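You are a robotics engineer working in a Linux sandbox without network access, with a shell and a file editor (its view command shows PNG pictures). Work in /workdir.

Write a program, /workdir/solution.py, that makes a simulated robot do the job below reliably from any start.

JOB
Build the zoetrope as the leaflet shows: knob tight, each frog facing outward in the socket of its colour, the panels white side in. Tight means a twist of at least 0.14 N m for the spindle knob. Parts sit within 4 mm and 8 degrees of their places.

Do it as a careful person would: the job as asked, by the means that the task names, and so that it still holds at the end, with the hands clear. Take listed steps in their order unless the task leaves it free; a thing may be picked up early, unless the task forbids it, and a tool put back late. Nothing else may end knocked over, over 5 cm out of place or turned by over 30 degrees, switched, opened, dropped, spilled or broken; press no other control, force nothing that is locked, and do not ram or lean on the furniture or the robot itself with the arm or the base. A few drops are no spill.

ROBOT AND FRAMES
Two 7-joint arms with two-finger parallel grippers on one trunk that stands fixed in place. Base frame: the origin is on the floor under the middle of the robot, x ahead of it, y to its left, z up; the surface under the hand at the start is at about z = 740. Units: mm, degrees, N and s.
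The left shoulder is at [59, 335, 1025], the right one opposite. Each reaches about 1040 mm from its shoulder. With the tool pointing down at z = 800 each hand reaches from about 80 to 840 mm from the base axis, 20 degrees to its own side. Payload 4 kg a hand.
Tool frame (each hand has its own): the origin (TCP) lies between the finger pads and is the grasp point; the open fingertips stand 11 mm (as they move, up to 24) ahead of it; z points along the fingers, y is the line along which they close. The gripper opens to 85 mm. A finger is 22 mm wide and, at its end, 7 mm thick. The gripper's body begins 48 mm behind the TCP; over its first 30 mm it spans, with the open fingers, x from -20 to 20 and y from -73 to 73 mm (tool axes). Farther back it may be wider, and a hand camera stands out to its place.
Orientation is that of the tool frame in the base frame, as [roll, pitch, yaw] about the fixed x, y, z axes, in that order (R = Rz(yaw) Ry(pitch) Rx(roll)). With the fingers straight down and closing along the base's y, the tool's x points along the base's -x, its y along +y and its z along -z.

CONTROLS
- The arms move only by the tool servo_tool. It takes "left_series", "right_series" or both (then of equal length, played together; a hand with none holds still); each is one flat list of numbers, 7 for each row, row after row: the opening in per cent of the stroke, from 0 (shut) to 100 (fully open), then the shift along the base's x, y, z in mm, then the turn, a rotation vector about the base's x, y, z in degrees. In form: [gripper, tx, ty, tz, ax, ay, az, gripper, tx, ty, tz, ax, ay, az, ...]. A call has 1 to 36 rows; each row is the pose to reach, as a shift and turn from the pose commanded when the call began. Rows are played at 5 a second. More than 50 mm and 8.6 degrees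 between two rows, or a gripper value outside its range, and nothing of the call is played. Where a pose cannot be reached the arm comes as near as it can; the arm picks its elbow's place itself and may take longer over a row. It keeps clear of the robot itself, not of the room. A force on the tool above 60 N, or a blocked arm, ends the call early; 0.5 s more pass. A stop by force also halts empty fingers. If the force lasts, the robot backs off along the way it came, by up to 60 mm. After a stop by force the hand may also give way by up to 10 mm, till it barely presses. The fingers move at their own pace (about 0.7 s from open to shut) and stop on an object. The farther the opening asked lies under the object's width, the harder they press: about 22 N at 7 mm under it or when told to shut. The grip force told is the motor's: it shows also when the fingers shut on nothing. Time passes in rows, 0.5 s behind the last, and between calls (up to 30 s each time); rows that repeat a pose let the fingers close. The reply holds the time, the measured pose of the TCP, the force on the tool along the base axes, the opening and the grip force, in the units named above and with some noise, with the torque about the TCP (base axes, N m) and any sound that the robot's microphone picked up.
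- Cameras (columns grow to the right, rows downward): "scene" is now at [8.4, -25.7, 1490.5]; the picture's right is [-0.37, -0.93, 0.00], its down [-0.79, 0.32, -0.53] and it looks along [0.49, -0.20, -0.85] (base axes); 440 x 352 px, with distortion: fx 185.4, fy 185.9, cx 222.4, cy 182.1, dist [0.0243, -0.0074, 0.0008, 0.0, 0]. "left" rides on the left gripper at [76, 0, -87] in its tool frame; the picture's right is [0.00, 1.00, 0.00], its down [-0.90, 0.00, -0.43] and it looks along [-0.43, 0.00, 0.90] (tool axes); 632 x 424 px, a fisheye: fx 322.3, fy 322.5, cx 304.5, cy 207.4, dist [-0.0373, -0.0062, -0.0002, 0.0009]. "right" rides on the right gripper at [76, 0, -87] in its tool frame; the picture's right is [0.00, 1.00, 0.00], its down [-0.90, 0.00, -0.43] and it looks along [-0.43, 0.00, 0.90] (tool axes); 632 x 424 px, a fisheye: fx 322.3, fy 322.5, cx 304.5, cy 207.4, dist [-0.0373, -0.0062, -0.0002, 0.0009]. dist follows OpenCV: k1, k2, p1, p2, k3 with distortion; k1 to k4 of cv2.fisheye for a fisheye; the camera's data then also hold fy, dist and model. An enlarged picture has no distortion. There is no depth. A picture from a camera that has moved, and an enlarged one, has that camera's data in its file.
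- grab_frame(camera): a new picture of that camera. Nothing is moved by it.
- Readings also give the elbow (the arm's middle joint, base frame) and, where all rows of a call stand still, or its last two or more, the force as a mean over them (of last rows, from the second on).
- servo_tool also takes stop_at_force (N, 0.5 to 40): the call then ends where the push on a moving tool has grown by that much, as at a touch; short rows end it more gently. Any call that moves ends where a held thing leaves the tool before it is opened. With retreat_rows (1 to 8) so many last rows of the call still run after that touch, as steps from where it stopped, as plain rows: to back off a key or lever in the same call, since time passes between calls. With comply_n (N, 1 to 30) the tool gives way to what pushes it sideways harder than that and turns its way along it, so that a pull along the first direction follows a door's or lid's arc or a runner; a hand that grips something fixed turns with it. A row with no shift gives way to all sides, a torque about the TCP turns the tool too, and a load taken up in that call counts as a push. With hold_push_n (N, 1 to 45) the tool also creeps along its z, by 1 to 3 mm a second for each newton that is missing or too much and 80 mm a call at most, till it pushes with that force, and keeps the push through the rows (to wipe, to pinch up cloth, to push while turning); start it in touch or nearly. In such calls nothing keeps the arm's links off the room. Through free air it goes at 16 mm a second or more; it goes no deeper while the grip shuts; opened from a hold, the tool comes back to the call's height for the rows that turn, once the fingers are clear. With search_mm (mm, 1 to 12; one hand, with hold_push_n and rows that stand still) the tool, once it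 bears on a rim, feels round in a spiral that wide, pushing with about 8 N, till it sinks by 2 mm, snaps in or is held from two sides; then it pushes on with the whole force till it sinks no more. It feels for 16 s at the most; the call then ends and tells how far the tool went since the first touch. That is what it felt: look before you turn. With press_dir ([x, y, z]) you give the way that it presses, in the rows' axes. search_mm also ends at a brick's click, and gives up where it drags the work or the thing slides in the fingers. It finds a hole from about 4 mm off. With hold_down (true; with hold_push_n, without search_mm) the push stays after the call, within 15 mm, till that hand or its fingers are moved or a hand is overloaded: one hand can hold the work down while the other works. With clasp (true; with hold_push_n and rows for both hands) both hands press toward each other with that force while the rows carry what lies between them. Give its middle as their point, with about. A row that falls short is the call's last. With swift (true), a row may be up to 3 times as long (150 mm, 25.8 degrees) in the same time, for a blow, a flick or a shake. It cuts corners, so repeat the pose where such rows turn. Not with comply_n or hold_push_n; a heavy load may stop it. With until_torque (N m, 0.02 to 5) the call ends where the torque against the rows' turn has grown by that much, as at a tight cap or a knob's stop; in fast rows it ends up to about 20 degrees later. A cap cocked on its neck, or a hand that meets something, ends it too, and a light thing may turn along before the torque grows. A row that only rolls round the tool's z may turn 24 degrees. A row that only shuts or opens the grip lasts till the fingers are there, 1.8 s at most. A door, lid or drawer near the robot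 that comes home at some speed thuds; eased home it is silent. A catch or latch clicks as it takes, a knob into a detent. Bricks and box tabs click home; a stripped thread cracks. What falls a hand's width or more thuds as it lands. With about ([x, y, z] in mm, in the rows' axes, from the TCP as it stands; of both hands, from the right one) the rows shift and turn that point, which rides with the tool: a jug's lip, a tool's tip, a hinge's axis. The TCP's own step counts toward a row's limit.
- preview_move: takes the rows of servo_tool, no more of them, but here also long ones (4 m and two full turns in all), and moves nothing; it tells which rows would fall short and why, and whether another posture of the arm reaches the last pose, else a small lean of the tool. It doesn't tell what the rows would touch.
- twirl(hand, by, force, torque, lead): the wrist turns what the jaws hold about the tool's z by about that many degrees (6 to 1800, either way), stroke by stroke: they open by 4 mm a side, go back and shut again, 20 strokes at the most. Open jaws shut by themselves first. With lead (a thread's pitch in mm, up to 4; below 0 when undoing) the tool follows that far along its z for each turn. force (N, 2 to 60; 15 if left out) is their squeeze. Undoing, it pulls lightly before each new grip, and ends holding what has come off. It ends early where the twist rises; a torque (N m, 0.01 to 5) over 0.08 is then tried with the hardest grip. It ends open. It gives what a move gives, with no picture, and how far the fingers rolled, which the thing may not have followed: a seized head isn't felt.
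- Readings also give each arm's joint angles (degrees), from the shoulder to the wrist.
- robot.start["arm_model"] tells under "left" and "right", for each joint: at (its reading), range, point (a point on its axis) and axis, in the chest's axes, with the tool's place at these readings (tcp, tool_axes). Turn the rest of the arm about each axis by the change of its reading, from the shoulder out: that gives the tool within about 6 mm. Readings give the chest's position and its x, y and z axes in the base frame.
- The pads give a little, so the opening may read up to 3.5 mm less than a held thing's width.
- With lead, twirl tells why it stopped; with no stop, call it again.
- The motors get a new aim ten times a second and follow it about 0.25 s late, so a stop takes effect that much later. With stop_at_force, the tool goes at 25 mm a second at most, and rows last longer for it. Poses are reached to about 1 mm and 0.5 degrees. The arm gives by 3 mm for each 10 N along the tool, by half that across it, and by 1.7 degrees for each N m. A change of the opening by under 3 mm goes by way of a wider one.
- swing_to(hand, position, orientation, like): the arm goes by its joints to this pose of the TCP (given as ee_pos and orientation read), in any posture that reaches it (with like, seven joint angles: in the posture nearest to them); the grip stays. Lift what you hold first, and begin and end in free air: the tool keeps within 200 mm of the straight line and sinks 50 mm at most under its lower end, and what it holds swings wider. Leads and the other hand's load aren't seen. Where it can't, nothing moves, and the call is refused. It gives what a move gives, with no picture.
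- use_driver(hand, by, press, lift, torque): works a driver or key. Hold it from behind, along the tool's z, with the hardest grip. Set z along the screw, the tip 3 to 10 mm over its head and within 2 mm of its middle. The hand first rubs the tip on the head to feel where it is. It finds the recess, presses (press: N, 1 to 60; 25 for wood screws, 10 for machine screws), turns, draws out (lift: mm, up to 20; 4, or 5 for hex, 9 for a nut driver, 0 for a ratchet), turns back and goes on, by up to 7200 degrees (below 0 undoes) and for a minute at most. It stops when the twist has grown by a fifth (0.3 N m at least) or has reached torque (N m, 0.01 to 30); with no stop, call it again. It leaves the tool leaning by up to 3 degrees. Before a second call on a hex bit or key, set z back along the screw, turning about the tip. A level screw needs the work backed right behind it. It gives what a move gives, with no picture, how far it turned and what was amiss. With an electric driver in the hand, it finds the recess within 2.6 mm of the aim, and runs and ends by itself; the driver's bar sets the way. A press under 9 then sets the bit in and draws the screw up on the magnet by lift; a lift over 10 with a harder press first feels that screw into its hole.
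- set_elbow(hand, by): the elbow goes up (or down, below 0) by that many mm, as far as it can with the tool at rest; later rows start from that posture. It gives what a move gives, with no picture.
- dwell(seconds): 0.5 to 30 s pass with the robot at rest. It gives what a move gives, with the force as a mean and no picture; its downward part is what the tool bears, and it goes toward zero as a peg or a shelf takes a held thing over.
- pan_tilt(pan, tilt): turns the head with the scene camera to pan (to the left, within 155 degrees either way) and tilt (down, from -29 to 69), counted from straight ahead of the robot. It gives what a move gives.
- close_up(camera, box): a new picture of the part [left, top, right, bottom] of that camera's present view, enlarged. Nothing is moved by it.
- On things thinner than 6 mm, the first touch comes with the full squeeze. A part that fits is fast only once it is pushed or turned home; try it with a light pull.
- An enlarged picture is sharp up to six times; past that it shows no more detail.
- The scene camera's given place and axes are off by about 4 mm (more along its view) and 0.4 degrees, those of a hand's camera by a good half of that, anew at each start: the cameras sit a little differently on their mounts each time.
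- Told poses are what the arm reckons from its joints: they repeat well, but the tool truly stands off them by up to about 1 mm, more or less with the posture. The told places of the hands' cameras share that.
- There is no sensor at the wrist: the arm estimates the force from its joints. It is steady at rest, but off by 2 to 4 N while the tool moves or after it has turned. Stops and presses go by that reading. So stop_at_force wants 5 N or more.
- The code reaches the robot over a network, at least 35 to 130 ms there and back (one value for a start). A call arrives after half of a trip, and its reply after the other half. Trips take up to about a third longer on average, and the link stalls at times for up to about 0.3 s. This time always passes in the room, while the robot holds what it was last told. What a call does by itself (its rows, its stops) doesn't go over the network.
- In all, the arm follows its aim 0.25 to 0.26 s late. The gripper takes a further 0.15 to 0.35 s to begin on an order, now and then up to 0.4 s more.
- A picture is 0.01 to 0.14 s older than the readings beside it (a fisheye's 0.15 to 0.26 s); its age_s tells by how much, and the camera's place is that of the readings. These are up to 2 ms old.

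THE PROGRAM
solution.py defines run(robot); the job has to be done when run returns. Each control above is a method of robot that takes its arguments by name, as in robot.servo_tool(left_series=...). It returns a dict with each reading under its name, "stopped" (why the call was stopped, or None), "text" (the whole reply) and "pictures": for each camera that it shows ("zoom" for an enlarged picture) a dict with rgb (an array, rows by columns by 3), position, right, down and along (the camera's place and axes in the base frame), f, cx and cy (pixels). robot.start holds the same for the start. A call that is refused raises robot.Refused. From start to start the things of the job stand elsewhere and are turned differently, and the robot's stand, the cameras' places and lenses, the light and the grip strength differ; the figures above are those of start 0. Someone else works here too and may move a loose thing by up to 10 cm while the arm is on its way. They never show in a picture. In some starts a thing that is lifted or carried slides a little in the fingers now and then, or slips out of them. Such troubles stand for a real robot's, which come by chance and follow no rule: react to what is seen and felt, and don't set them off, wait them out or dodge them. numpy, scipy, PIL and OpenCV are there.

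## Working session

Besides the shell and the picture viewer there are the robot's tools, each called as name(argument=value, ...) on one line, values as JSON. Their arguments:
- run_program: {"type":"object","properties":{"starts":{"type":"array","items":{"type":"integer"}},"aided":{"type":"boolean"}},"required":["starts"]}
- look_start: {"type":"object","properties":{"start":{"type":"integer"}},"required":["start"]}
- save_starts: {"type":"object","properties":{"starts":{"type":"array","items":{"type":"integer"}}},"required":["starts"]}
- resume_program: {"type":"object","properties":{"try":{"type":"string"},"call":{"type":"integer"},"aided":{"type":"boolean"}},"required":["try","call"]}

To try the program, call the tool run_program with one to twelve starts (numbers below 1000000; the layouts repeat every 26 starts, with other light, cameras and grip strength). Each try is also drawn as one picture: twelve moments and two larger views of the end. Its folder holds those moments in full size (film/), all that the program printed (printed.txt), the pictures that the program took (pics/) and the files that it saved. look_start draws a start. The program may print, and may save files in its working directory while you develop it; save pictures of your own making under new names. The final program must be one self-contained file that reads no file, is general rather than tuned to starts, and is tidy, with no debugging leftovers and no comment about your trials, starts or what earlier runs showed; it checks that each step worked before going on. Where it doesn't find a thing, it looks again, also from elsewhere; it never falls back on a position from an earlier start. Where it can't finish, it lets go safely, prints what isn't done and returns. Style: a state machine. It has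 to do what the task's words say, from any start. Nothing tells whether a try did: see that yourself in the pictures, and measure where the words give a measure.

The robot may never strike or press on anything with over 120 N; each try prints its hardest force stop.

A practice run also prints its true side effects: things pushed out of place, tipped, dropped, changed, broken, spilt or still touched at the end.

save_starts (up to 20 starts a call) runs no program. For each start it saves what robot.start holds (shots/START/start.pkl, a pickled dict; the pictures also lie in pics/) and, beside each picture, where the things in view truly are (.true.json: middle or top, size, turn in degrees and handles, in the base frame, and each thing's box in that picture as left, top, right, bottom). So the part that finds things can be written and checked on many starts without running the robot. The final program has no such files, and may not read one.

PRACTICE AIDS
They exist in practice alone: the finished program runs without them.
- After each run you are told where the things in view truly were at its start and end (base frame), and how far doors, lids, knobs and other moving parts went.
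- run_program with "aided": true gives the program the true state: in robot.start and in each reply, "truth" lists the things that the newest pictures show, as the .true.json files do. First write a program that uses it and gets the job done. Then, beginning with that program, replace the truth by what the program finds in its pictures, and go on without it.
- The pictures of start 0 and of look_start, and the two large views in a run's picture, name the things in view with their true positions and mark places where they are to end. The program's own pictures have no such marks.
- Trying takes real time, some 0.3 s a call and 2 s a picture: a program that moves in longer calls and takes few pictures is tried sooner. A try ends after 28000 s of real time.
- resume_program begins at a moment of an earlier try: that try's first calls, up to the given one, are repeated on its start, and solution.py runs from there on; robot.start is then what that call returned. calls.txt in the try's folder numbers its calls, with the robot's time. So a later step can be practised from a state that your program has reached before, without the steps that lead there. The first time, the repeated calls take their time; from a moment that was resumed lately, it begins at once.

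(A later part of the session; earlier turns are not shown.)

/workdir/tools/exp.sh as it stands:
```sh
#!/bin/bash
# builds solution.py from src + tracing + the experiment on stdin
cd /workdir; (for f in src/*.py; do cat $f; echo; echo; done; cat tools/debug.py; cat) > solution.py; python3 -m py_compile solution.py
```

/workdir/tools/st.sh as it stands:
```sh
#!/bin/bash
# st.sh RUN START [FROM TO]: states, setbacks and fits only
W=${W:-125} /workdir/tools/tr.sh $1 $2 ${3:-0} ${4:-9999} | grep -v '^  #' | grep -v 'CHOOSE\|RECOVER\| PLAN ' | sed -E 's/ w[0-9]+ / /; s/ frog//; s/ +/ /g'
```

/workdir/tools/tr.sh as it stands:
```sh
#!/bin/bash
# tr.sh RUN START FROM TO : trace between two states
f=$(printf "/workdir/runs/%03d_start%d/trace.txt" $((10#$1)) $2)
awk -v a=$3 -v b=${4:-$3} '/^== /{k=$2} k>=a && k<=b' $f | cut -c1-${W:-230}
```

```bash
cd /workdir; cat src/60_machine*
```

```text
# --------------------------------------------------------------------------
# The state machine
# --------------------------------------------------------------------------

TIGHT = 0.14        # N m that the knob must take.
PATIENCE = 8        # Setbacks after which a part is given up.
SLACK = 4.0         # A part that bears on something within so much of its seat's bottom is taken to be in.
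MISREADINGS = (ValueError, IndexError, ArithmeticError, cv2.error)


class State(Enum):
    PREPARE = auto()
    SURVEY = auto()
    CHOOSE = auto()
    SEARCH = auto()
    LOCATE = auto()
    PLAN = auto()
    SPIN = auto()
    PICK = auto()
    SET_ASIDE = auto()
    HAND_OVER = auto()
    CARRY = auto()
    INSERT = auto()
    TIGHTEN = auto()
    RELEASE = auto()
    INSPECT = auto()
    RECOVER = auto()
    FINISH = auto()
    DONE = auto()


AFTER_PICK = {Way.DIRECT: State.CARRY, Way.HANDED: State.HAND_OVER, Way.ASIDE: State.SET_ASIDE}


class Builder:
    """Each state is the method of its name; it returns the next state, or raises a Setback."""

    def __init__(self, robot):
        self.rig, self.scene = Rig(robot), Scene()
        self.planner = Planner(self.rig, self.scene)
        self.arms = list(self.rig.arms.values())
        self.arm = self.rig.arms["right"]
        self.part = None            # The part that is worked on,
        self.aside = False          # whether it is only to be moved out of the way,
        self.plans = []             # the ways to do so, the chosen one first,
        self.held = None            # and its pose in the tool frame while self.arm holds it.
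        self.surveyed, self.inspected = False, True
        self.setbacks = 0

    def run(self):
        state = State.PREPARE
        while state is not State.DONE:
            state = self.step(state)
        missing = [part.name for part in self.scene.parts if not part.fitted]
        print(f"Not done: {', '.join(missing)}." if missing else "The zoetrope is built.")

    def step(self, state):
        try:
            return getattr(self, state.name.lower())()
        except (Setback, self.rig.robot.Refused) + MISREADINGS as trouble:
            print(f"{state.name.lower()}: {trouble}")
            return {State.RECOVER: State.CHOOSE, State.FINISH: State.DONE}.get(state, State.RECOVER)

    # Moves and looks that several states share.

    def load(self, arm):
        """The part that an arm holds and its pose in the tool frame, if any."""
        return (self.part, self.held) if self.held and arm is self.arm else ()

    def go(self, arm, courses):
        """Takes an arm to the start of the first course of poses that it can follow; returns that course's number."""
        for number, course in enumerate(courses):
            rows = self.planner.route(arm, course[0], *self.load(arm))
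            if rows and arm.can_follow(rows, course[1:]):
                arm.follow(rows)
                return number
        if arm.parked or not courses:
            raise NoWay(f"the {arm.side} arm finds no way")
        self.park(arm)
        return self.go(arm, courses)

    def park(self, arm):
        if not arm.parked:
            arm.follow(self.planner.route(arm, arm.park, *self.load(arm)) or arm.way_home())
        if arm.drift > 45:
            arm.swing(arm.park)

    def use(self, arm):
        """Makes room for an arm."""
        self.park(self.rig.other(arm))
        if arm.drift > 90:
            self.park(arm)

    def overview(self):
        """The table from the head camera, drawn as if seen from above at a pixel per mm."""
        for arm in self.arms:
            self.park(arm)
        tiles = [self.rig.head.zoom(block((x - 185, x + 185), (y - 185, y + 185), [TABLE]))
                 for x in (320, 680) for y in (-670, -320, 30, 380)]
        x, y, z = tiles[0].pose.p
        return redrawn(tiles, -EY, -UP, z - TABLE, (620 - y, 950 - x), (1470, 820))

    def look_twice(self, arm, thing, point, distance, radii, baseline=None):
        """Two pictures of a point from a hand camera, showing so much around it."""
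        self.use(arm)
        pairs = self.planner.viewpoints(arm, thing, point, distance, baseline)
        second = pairs[self.go(arm, pairs)][1]
        views = [arm.camera.zoom(ball(point, radii[0]))]
        arm.move(second)
        return views + [arm.camera.zoom(ball(point, radii[1]))]

    def nearest_arm(self, point):
        return min(self.arms, key=lambda arm: abs(norm((point - arm.shoulder)[:2]) - 430) + 80 * arm.parked)

    def look_at_platter(self, arm):
        platter = self.scene.platter
        view = arm.camera.zoom(platter.pose(platter.clouds[0]))
        load = self.part.clouds if self.load(arm) else []
        self.scene.measure_platter([view], [(arm.pose @ self.held)(cloud) for cloud in load])

    def look_at_part(self, arm, expected, how):
        """Measures the part near an expected pose; tells whether it is there."""
        part = self.part
        view = arm.camera.zoom(ball(expected(part.middle), part.size + 8))
        axes = fingers_down(arm.pose.yaw) if arm.pose.tilt > 135 else arm.pose.R
        pose, merit = self.scene.remeasure([view], part, expected, axes, how)
        part.pose = pose if merit > 0.75 * part.sure else expected
        return merit > 0.75 * part.sure

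    def look_at_load(self):
        """Measures how the part sits in the hand; tells whether it was made out."""
        arm, part = self.arm, self.part
        if not self.holding():
            raise Setback(f"the {part.name} is no longer in the hand")
        seen = any(self.look_at_part(arm, arm.pose @ self.held, how) for how in (IN_HAND, TWISTED))
        self.held = arm.pose.inv() @ part.pose
        return seen

    def holding(self):
        return self.held is not None and self.arm.width > 0.4 * self.plans[0].grasp.width

    def take(self, arm, grasp, how):
        """From the standoff: looks at the part once more, closes in and grips. Returns its pose in the tool frame."""
        part, place = self.part, self.part.place
        if not self.look_at_part(arm, part.pose, how) or norm(part.place - place) > 6:
            raise Setback(f"the {part.name} is not where it was")
        tool = part.pose @ grasp.tool
        arm.move(backed(tool, 0.7 * STANDOFF), 8)
        if arm.feel(backed(tool, 5), 8, 4.0):
            raise Setback(f"the fingers met something on the way to the {part.name}")
        if arm.feel(tool, 8):
            arm.move(backed(arm.pose, 1.5))
        arm.grip(0)
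        if abs(arm.width - grasp.width) > grasp.leeway:
            raise Setback(f"the fingers shut to {arm.width:.0f} mm, which is not the {part.name}")
        off = arm.pose.inv() @ tool
        return Pose(turn(turn_vector(off.R) * EY), off.p * (1, 0, 1)) @ grasp.tool.inv()

    def let_go(self, arm, distance=STANDOFF):
        if arm.opening < arm.width - 1:
            arm.grip(arm.width + PLAY)
        arm.move(backed(arm.pose, distance), 10)

    def over_seat(self, height):
        """The tool pose that holds the part so high above the point where it enters its seat."""
        seat = self.planner.seat_for(self.arm, self.part, self.plans[0].station, self.held.inv())
        return seat.shifted(UP * (self.part.travel + height)) @ self.held.inv()

    # The states.

    def prepare(self):
        """Parks the arms, and corrects each hand camera by how it sees its own fingers."""
        for arm in self.arms:
            if arm.width < STROKE - 1:
                arm.grip(STROKE)
            fits = [mount_error(arm.camera.frame(), arm.pose, arm.width)]
            if not arm.parked:
                arm.follow(arm.way_home())
            self.park(arm)
            fits.append(mount_error(arm.camera.frame(), arm.pose, arm.width))
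            good = [np.r_[fit.pose.p, turn_vector(fit.pose.R)] for fit in fits if fit.merit > 0.8]
            if not good:
                arm.move(Pose(arm.pose.R, (420, 250 * arm.sign, 1090)))
                raise Setback(f"the {arm.side} camera does not show the fingers clearly")
            arm.camera.error = Pose().nudged(np.mean(good, 0))
            arm.camera.balance(arm.camera.frame(), arm.pose(pad_points(arm.width)))
        self.rig.call("pan_tilt", pan=-12, tilt=57)
        self.rig.head.frame()
        return State.SURVEY

    def survey(self):
        """Finds everything with the head camera, then measures the foot and the rack from close by."""
        scene, head = self.scene, self.rig.head
        front = head.zoom(ball((700, -130, 900), 370))
        scene.spot_fixture(front, scene.leaflet, (480, 900), (-450, 200), np.arange(-20, 21, 2.5))
        head.balance(front, scene.leaflet.pose(Leaflet.CLOUD), Leaflet.PAPER)
        top = self.overview()
        scene.spot_fixture(top, scene.foot, (230, 750), (-450, 200), [0])
        scene.spot_fixture(top, scene.rack, (300, 700), (40, 480), np.arange(-10, 11, 2))
        scene.fill_rack()
        rough = scene.foot.pose
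        self.measure_foot(self.rig.arms["right"])
        shift = (scene.foot.pose.p - rough.p) * (1, 1, 0)
        head.error = head.error.shifted(shift @ head.lens.told.R)
        for seen in (top, scene.leaflet, scene.rack):
            seen.pose = seen.pose.shifted(shift)
        scene.platter.pose, _ = scene.spot(top, scene.platter)
        if not scene.platter.pose:
            raise Setback("the platter was not found")
        scene.spot_board(top)
        scene.refresh(top)
        views = self.look_twice(self.rig.arms["left"], scene.rack, scene.rack.pose((30, 0, 110)), 230, (190, 190))
        scene.rack.pose, _ = fit_pose(views, scene.rack.edges, scene.rack.pose, (8, 5, 3, 1.5), LEVEL)
        scene.fill_rack()
        for view in views:
            scene.refresh(view)
        self.surveyed = True
        return State.CHOOSE

    def measure_foot(self, arm):
        foot = self.scene.foot
        views = self.look_twice(arm, foot, foot.pose(UP * Foot.COLLAR), 250, (150, 100))
        x, y, _ = foot.pose.p
        rough, _ = find_fixture(views[0], foot, (x - 120, x + 120), (y - 120, y + 120), [0])
        pose, merit = fit_pose(views, foot.edges, rough, (3, 1.5, 0.8), (0, 0, 0.3, 30, 30, 30))
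        if merit < 0.35:
            raise Setback("the foot was not found")
        foot.pose = pose

    def choose(self):
        """Picks the next part, in the leaflet's order."""
        scene, planner = self.scene, self.planner
        if not self.surveyed or self.setbacks > 8 * PATIENCE:
            return State.PREPARE if self.setbacks < 3 else State.FINISH
        if self.held:
            return State.RECOVER
        waiting = []
        for stage in scene.stages:
            waiting = [part for part in stage if not part.fitted and part.setbacks < PATIENCE]
            if waiting or (len(stage) == 1 and not stage[0].fitted):
                break
        self.part = None
        if not self.inspected and waiting in ([], scene.panels):
            return State.INSPECT
        if not waiting:
            return State.FINISH
        blocking = [part for part in scene.small_loose_parts() if not scene.platter.fitted and part.pose
                    and part.setbacks < PATIENCE and planner.in_the_way(part)]
        self.aside = bool(blocking)
        seen = [part for part in blocking or waiting if part.pose]
        if not seen:
            self.part = waiting[0]
            return State.SEARCH
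        best = {part: (planner.plans(part, self.aside) or [Plan(90, self.nearest_arm(part.place), None)])[0]
                for part in seen}
        self.part = min(seen, key=lambda part: best[part].cost + 15 * (part.setbacks // 3) + part.middle[2])
        self.arm = best[self.part].arm
        return State.LOCATE

    def search(self):
        """Looks for a lost part with the head camera, then with the hands from all over the table."""
        scene, part = self.scene, self.part
        top = self.overview()
        scene.refresh(top, part)
        fit = scene.spot(top, part)
        stops = [scene.foot.pose(UP * 110)] + list(scene.rack.pose(block((-80, 190), (30, -250, -600), [110])))
        for point in stops:
            if fit.merit < part.sure:
                with contextlib.suppress(Setback):
                    views = self.look_twice(self.nearest_arm(point), None, point, 200, (160, 160))
                    fit = best_fit([fit] + [scene.spot(view, part) for view in views])
        if fit.merit < part.sure / 3:
            part.setbacks += 2
            raise Setback(f"the {part.name} is nowhere to be seen")
        part.pose, part.merit = fit
        return State.CHOOSE

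    def locate(self):
        """Measures the part from two sides with the hand that is to take it; it may turn out to be home."""
        scene, part = self.scene, self.part
        if part is scene.platter and not scene.on_spindle(part):
            self.measure_foot(self.arm)
        on_edge = isinstance(part, Panel) and abs(part.pose.R[2, 0]) < 0.5
        views = self.look_twice(self.arm, part, part.place, 200 + part.size / 2, (part.size / 2 + 115, part.size + 15),
                                level(part.pose.yaw) if on_edge else None)
        scene.refresh(views[0], part)
        if scene.near_platter(part):
            self.look_at_platter(self.arm)
            nearest = min(scene.stations(part), key=lambda station: norm(scene.seat(part, station).p - part.place))
            if part is not scene.knob and scene.check_seat(views, part, nearest):
                return State.CHOOSE
        fit = scene.measure(views, part)
        if fit.merit < part.sure or norm(fit.pose(part.middle) - part.place) > 25:
            part.misses += (part.place,)
            pose, part.merit = best_fit([scene.weighed(part, fit), scene.spot(views[0], part)])
            part.pose = pose if part.merit > part.sure / 2 else None
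            raise Setback(f"the {part.name} is not where it was")
        (part.pose, part.merit), part.misses = fit, ()
        if part is scene.platter and scene.is_home(part, None):
            part.fitted = True
            return State.CHOOSE
        return State.PLAN

    def plan(self):
        """Decides how to take the part."""
        self.plans = self.planner.plans(self.part, self.aside)
        if not self.plans:
            self.part.barred = ()
            raise Setback(f"there is no way to take the {self.part.name}")
        return State.SPIN if self.plans[0].spin else State.PICK

    def spin(self):
        """Turns the platter by its hub, so that the seat comes into reach."""
        platter, angle = self.scene.platter, self.plans[0].spin
        free = [self.rig.other(self.arm)] if self.held else [self.arm, self.rig.other(self.arm)]
        arm = next((arm for arm in free if self.planner.hub_turns(arm, angle)), free[0])
        tools, half = self.planner.hub_turns(arm, angle), Pose(turn(-UP * angle / 2))
        self.use(arm)
        arm.opening = Platter.HUB_GRASP.opening
        tool = tools[self.go(arm, [[backed(tool, 80), tool, tool @ half, tool @ half @ half] for tool in tools])]
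        on_hub = platter.pose.inv() @ tool
        self.look_at_platter(arm)
        tool = platter.pose @ on_hub
        arm.move(backed(tool, 60), 10)
        if arm.feel(tool, 8, 4.0):
            raise Setback("the fingers met something on the way to the hub")
        arm.grip(Platter.HUB_GRASP.width - 4)
        arm.follow(arm.leg(tool, tool @ half) + arm.leg(tool @ half, tool @ half @ half))
        self.let_go(arm, 80)
        self.scene.place_platter(platter.pose @ Pose(turn(UP * angle)))
        self.look_at_platter(arm)
        self.part.setbacks += 0.5
        return State.CARRY if self.held else State.PLAN

    def pick(self):
        """Takes the part from where it stands or lies."""
        part, plans = self.part, [plan for plan in self.plans if not plan.spin]
        self.arm = arm = plans[0].arm
        own = list({id(plan.grasp): plan for plan in reversed(plans) if plan.arm is arm}.values())
        own = cheapest(own, 8)
        self.use(arm)
        tools = [part.pose @ plan.grasp.tool for plan in own]
        try:
            self.plans = [own[self.go(arm, [[backed(tool, STANDOFF), tool] for tool in tools])]]
        except NoWay:
            part.barred += (arm,)
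            return State.PLAN
        arm.grip(self.plans[0].grasp.opening)
        self.held, part.barred = self.take(arm, self.plans[0].grasp, AT_REST), ()
        if part is self.scene.knob and self.scene.platter.fitted and self.scene.on_spindle(part):
            return State.TIGHTEN
        if arm.feel(arm.pose.shifted(UP * 20), 20, 4.0):
            self.held = None if self.holding() else self.held
            raise Setback(f"the {part.name} does not come free")
        return AFTER_PICK[self.plans[0].way]

    def set_aside(self):
        """Puts the part down, turned as it was, where it is not in the way."""
        arm, part = self.arm, self.part
        part.pose = arm.pose @ self.held
        spots = self.planner.free_spots(arm, part, self.held)
        tools = [spot @ self.held.inv() for spot in spots]
        spot = spots[self.go(arm, [[tool.shifted(UP * 40), tool] for tool in tools])]
        if spot.tilt < 10:
            spot = Pose.upright(spot.p, spot.yaw)
            self.look_at_load()
        tool = spot @ self.held.inv()
        arm.move(tool.shifted(UP * 30), 8)
        arm.feel(tool.shifted(-UP * 6), 6, 1.5)
        part.pose, self.held = arm.pose @ self.held, None
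        part.setbacks += 0.5
        self.let_go(arm)
        return State.CHOOSE

    def hand_over(self):
        """Holds the part out to the other hand, which takes it the way that it can be built in."""
        giver, part = self.arm, self.part
        taker = self.rig.other(giver)
        self.use(giver)
        meetings = self.planner.meetings(giver, part, self.held)
        _, grasp = meetings[self.go(giver, [[pose @ self.held.inv()] for pose, _ in meetings])]
        part.pose = giver.pose @ self.held
        back = backed(part.pose @ grasp.tool, 2 * STANDOFF)
        taker.opening, views = grasp.opening, []
        for side in (-35, 35):
            self.go(taker, [[back.nudged([0, side, 0, 0, 0, 0])]])
            views.append(taker.camera.zoom(ball(part.place, part.size + 15)))
        if not self.holding():
            raise Setback(f"the {part.name} is no longer in the hand")
        fit = self.scene.remeasure(views, part, part.pose, taker.pose.R, OFFERED)
        if isinstance(part, Frog) and fit.merit < 0.85:
            fit = best_fit([fit, find_frog(self.scene.sightings(views, part, part.place))])
        if fit.merit < 0.75 * part.sure:
            raise Setback(f"the {part.name} was not seen in the hand")
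        part.pose, self.held = fit.pose, giver.pose.inv() @ fit.pose
        grasps = [grasp for _, grasp in self.planner.takeovers(giver, part, self.held)
                  if taker.room(part.pose @ grasp.tool) > 0]
        tools = [part.pose @ grasp.tool for grasp in grasps]
        grasp = grasps[self.go(taker, [[backed(tool, STANDOFF), tool] for tool in tools])]
        taker.grip(grasp.opening)
        self.held = self.take(taker, grasp, MEASURED)
        self.arm, self.plans = taker, [Plan(0, taker, grasp)]
        self.let_go(giver, 2 * STANDOFF)
        return State.CARRY

    def carry(self):
        """Brings the part over its seat, and measures both on the way down."""
        arm, part, scene = self.arm, self.part, self.scene
        self.use(arm)
        if part is scene.platter and scene.foot_has_moved(self.rig.head.zoom(ball(scene.foot.pose.p, 220))):
            raise Setback("the foot is not where it was")
        grasp = self.plans[0].grasp._replace(tool=self.held.inv())
        plans = self.planner.with_spin(part, [Plan(0, arm, grasp)], 2.0)
        if not plans:
            raise Setback(f"the {arm.side} arm cannot bring the {part.name} to its seat")
        self.plans = plans
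        if plans[0].spin:
            return State.SPIN
        seat = scene.seat(part, plans[0].station)
        beside = -20 * seat.R[:, 0] * isinstance(part, Panel)
        self.go(arm, [[self.over_seat(CRUISE - seat.p[2] - part.travel).shifted(beside), self.over_seat(-part.travel)]])
        for height in (14, 6):
            if scene.platter.fitted:
                self.look_at_platter(arm)
            self.look_at_load()
            arm.move(self.over_seat(height).shifted(beside * (height > 10)), 10)
        return State.INSERT

    def insert(self):
        """Lowers the part into its seat. If it catches, it is lifted and tried a little to each side."""
        arm, part = self.arm, self.part
        shift, slack = np.zeros(3), SLACK + part.travel * (part is self.scene.knob)
        for bearing in (0, 180, 90, 270, 0):
            height = self.lower(shift, slack)
            if height < slack:
                return State.TIGHTEN if part is self.scene.knob else State.RELEASE
            arm.feel(arm.pose.shifted(UP * max(3.0, part.travel + 5 - height)), 20)
            shift = level(arm.pose.yaw + bearing) * (1.0 if height < part.travel - 1 else 2.4)
        raise Setback(f"the {part.name} ended {height:.0f} mm above its seat")

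    def lower(self, shift, slack):
        """Lowers the part, in short steps at first, until it bears on something; returns its height over its seat."""
        arm, part = self.arm, self.part
        seat, bottom = self.scene.seat(part, self.plans[0].station), self.over_seat(-part.travel - 8).shifted(shift)
        for height in (3.5, 1.0):
            arm.feel(self.over_seat(height).shifted(shift), 7)
        heights = [np.inf]
        while len(heights) < 2 or slack < heights[-1] < heights[-2] - 1:
            if not arm.feel(bottom, 7, max(1.0, part.travel / 25)):
                raise Setback(f"the {part.name} found nothing to bear on")
            heights.append((arm.pose @ self.held).p[2] - seat.p[2])
        if heights[-1] > slack or isinstance(part, Frog):
            if not self.look_at_load():
                raise Setback(f"the {part.name} has turned in the fingers")
        part.pose = arm.pose @ self.held
        return part.pose.p[2] - seat.p[2]

    def tighten(self):
        """Screws the knob down until it stops, and measures the twist that it takes."""
        arm, knob, grasp = self.arm, self.part, self.plans[0].grasp
        self.held = None
        for count in range(8):
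            reply = self.rig.call("twirl", hand=arm.side, by=720, lead=Knob.LEAD, torque=1.4 * TIGHT)
            arm.opening, seat = arm.width, self.scene.seat(knob, None)
            arm.move(Pose(fingers_down(arm.pose.yaw), seat(UP * grasp.tool.p[2])))
            rest = knob.pose.p[2] - seat.p[2] - Knob.LEAD * reply["fingers rolled"] / 360
            if not self.look_at_part(arm, seat.shifted(UP * max(0.0, rest)), SEATED):
                raise Setback("the knob is no longer on the spindle")
            if (reply["stopped"] or count > 2) and self.scene.is_home(knob, None) and self.twist(arm) > 1.2 * TIGHT:
                return State.RELEASE
        raise Setback("the knob does not get tight")

    def twist(self, arm):
        """Turns the knob against its stop with the hardest grip; returns the highest torque that it took."""
        opening, loaded = arm.opening, []
        idle = arm.steady_torque(6)
        arm.grip(0)
        while len(loaded) < 16 and max(loaded, default=idle) - idle < 2 * TIGHT:
            arm.play([arm.pose @ Pose(turn(UP * 3.0))] * 2)
            loaded.append(arm.steady_torque(2))
        arm.grip(opening)
        return max(loaded) - (idle + arm.steady_torque(6)) / 2

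    def release(self):
        """Lets go, draws back and looks whether the part stayed home."""
        arm, part, scene = self.arm, self.part, self.scene
        self.held, self.inspected = None, False
        self.let_go(arm, STANDOFF + 30 * (part is scene.platter))
        if isinstance(part, Panel):
            with contextlib.suppress(Setback):
                arm.move(arm.pose.shifted(50 * part.pose.R[:, 0]), 15)
        if part is not scene.platter:
            self.look_at_platter(arm)
        if not scene.check_seat([arm.camera.zoom(ball(part.place, part.size + 8))], part, self.plans[0].station):
            raise Setback(f"the {part.name} is not seen in its seat")
        scene.place_platter(Pose.upright(scene.platter.pose.p, scene.platter.pose.yaw))
        return State.CHOOSE

    def inspect(self):
        """Looks over all that is built in; a part that is not seen in its seat is taken up again."""
        scene, self.inspected = self.scene, True
        self.arm = self.nearest_arm(scene.platter.place)
        views = self.look_twice(self.arm, scene.platter, scene.platter.pose(UP * 70), 240, (125, 125))
        scene.measure_platter(views, [])
        for part in scene.frogs + scene.panels:
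            if part.fitted and not scene.check_seat(views, part, part.station):
                print(f"inspect: the {part.name} is not seen in its seat")
                part.setbacks += 1
        return State.CHOOSE

    def recover(self):
        """Gets the hands clear after a setback. A part that is still held is tried again, then put down."""
        arm, part = self.arm, self.part
        self.setbacks += 1
        if part:
            part.setbacks += 1
        if self.held and not self.holding():
            part.pose, part.merit, self.held = None, 0.0, None
        for free in self.arms:
            if not free.parked and not self.load(free):
                self.let_go(free, STANDOFF * (free.pose.p[2] < CRUISE + 180))
        if not self.held:
            return State.SEARCH if part and not part.pose and part.setbacks < PATIENCE else State.CHOOSE
        if part.setbacks > PATIENCE + 2:
            return State.FINISH
        arm.move(raised(arm.pose, laden(arm.width, part, self.held), CRUISE), 10)
        if part is self.scene.platter or part.setbacks >= PATIENCE or int(part.setbacks) % 4 == 3:
            return State.SET_ASIDE
        return AFTER_PICK[self.plans[0].way]

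    def finish(self):
        """Lowers and lets go of whatever is still held, and takes both hands away."""
        if self.holding():
            while not self.arm.feel(self.arm.pose.shifted(-UP * 60), 7, 4.0) and self.arm.pose.p[2] > TABLE + 30:
                pass
            self.held = None
            self.let_go(self.arm)
        for arm in self.arms:
            self.park(arm)
        return State.DONE


def run(robot):
    Builder(robot).run()
```

```bash
cd /workdir; echo "_TMAX=1900" | tools/exp.sh; cp -r src backup/src_021; for s in 16 23 24; do echo == $s; tools/st.sh 21 $s | grep -B3 '^!!' | head -30; done; tools/st.sh 21 16 | tail -30
```

```text
== 16
== 8 SET_ASIDE knob left t136.0 [470.7 0.2 900.0] y-0.3 t0.0 m0.86 
 refit m0.95 d[0. 0.4 0.4] r[-0.1 -0. -0. ] tip [0. 0.4 0.3]
== 10 FINISH knob left t148.8 [404.7 19.5 751.8] y-0.1 t0.4 m0.86 
!! Not done: platter, knob, red, orange frog, yellow frog, green frog, teal frog, blue frog, purple frog, pink frog, pan
== 23
== 5 PICK yellow left t73.2 [405.0 -66.6 763.4] y2.5 t98.5 m0.87 c38.3 stNone spin0.0
 refit m0.85 d[-0.9 -0.8 -0.1] r[-0. 0. 0.2] tip [-0.9 -0.7 -0.1]
== 6 HAND_OVER yellow left t91.8 [404.3 -65.7 763.5] y2.2 t98.5 m0.87 
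!! hand_over: the right arm stopped in row 1 (left hand): the held thing left the tool; the commanded pose is now the measure
--
== 15 SET_ASIDE yellow left t193.2 [400.0 94.5 900.0] y-85.3 t0.0 m0.94 
 refit m0.97 d[0.1 0.1 0.8] r[0.1 0. 0.1] tip [0.1 0.1 0.8]
== 17 LOCATE purple left t206.6 [392.3 333.5 779.1] y-140.7 t117.1 m0.87 
!! locate: the purple is not where it was
== 20 FINISH purple left t216.7 [413.0 350.6 740.0] y60.6 t0.0 m0.87 
!! Not done: platter, knob, red, orange frog, yellow frog, green frog, teal frog, blue frog, purple frog, pink frog, pan
== 24
== 14 SET_ASIDE orange right t200.4 [399.7 -0.3 900.0] y97.7 t0.0 m0.93 
 refit m0.99 d[-0.1 0.2 0.9] r[0.3 0.3 0.2] tip [0.1 0. 0.8]
== 16 LOCATE green right t214.1 [345.7 -335.9 771.0] y-55.8 t120.4 m0.95 
!! plan: there is no way to take the green
--
== 44 SET_ASIDE purple right t518.4 [399.4 1.7 900.0] y-89.0 t0.0 m0.95 
 refit m0.94 d[0.1 0. 0.1] r[-0. -0.1 0. ] tip [0. 0. 0.1]
== 46 FINISH purple right t532.0 [334.4 -159.3 739.2] y-89.8 t0.4 m0.95 
!! Not done: platter, knob, red, orange frog, yellow frog, green frog, teal frog, blue frog, purple frog, pink frog, pan
== 0 PREPARE right t0 
 mount_error m0.97 [-1.7 -0.7 2.3] y-0.1 t0.3
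 mount_error m1.00 [-0.9 -0.5 2.2] y0.1 t0.2
 mount_error m0.96 [2.4 0.8 -1.4] y0.0 t0.3
 mount_error m0.97 [1.6 0.7 -1.9] y0.1 t0.2
== 1 SURVEY right t23.5 
 foot [329.7 -235.8 741.0] y-0.0 t0.0
== 3 LOCATE knob right t66.2 [482.8 -382.9 772.8] y-0.0 t179.6 m0.79 
== 5 PICK knob right t82.8 [486.3 -387.8 766.0] y0.0 t179.8 m0.86 c30.0 stNone spin0.0
 refit m0.77 d[-0.2 0.2 -0. ] r[ 0. -0. 0.1] tip [-0.2 0.2 -0. ]
== 6 HAND_OVER knob right t97.1 [486.0 -387.9 766.1] y-0.1 t179.8 m0.86 
 refit m0.80 d[ 0.9 -0.3 -1.4] r[1.8 0.4 2.6] tip [ 1. -0.8 -1.4]
 refit m0.80 d[-0. -0. -0.] r[0. 0. 0.] tip [ 0. -0. -0.]
== 7 CARRY knob left t123.0 [470.7 0.5 979.6] y-0.4 t88.1 m0.86 
 refit m0.85 d[ 0.1 -0.2 0.3] r[-0.2 0.2 -0. ] tip [ 0.1 -0.1 0.3]
 held [0.2 -0.1 35.2] y-0.0 t179.8
== 8 SET_ASIDE knob left t136.0 [470.7 0.2 900.0] y-0.3 t0.0 m0.86 
 refit m0.95 d[0. 0.4 0.4] r[-0.1 -0. -0. ] tip [0. 0.4 0.3]
== 10 FINISH knob left t148.8 [404.7 19.5 751.8] y-0.1 t0.4 m0.86 
!! Not done: platter, knob, red, orange frog, yellow frog, green frog, teal frog, blue frog, purple frog, pink frog, pan
```

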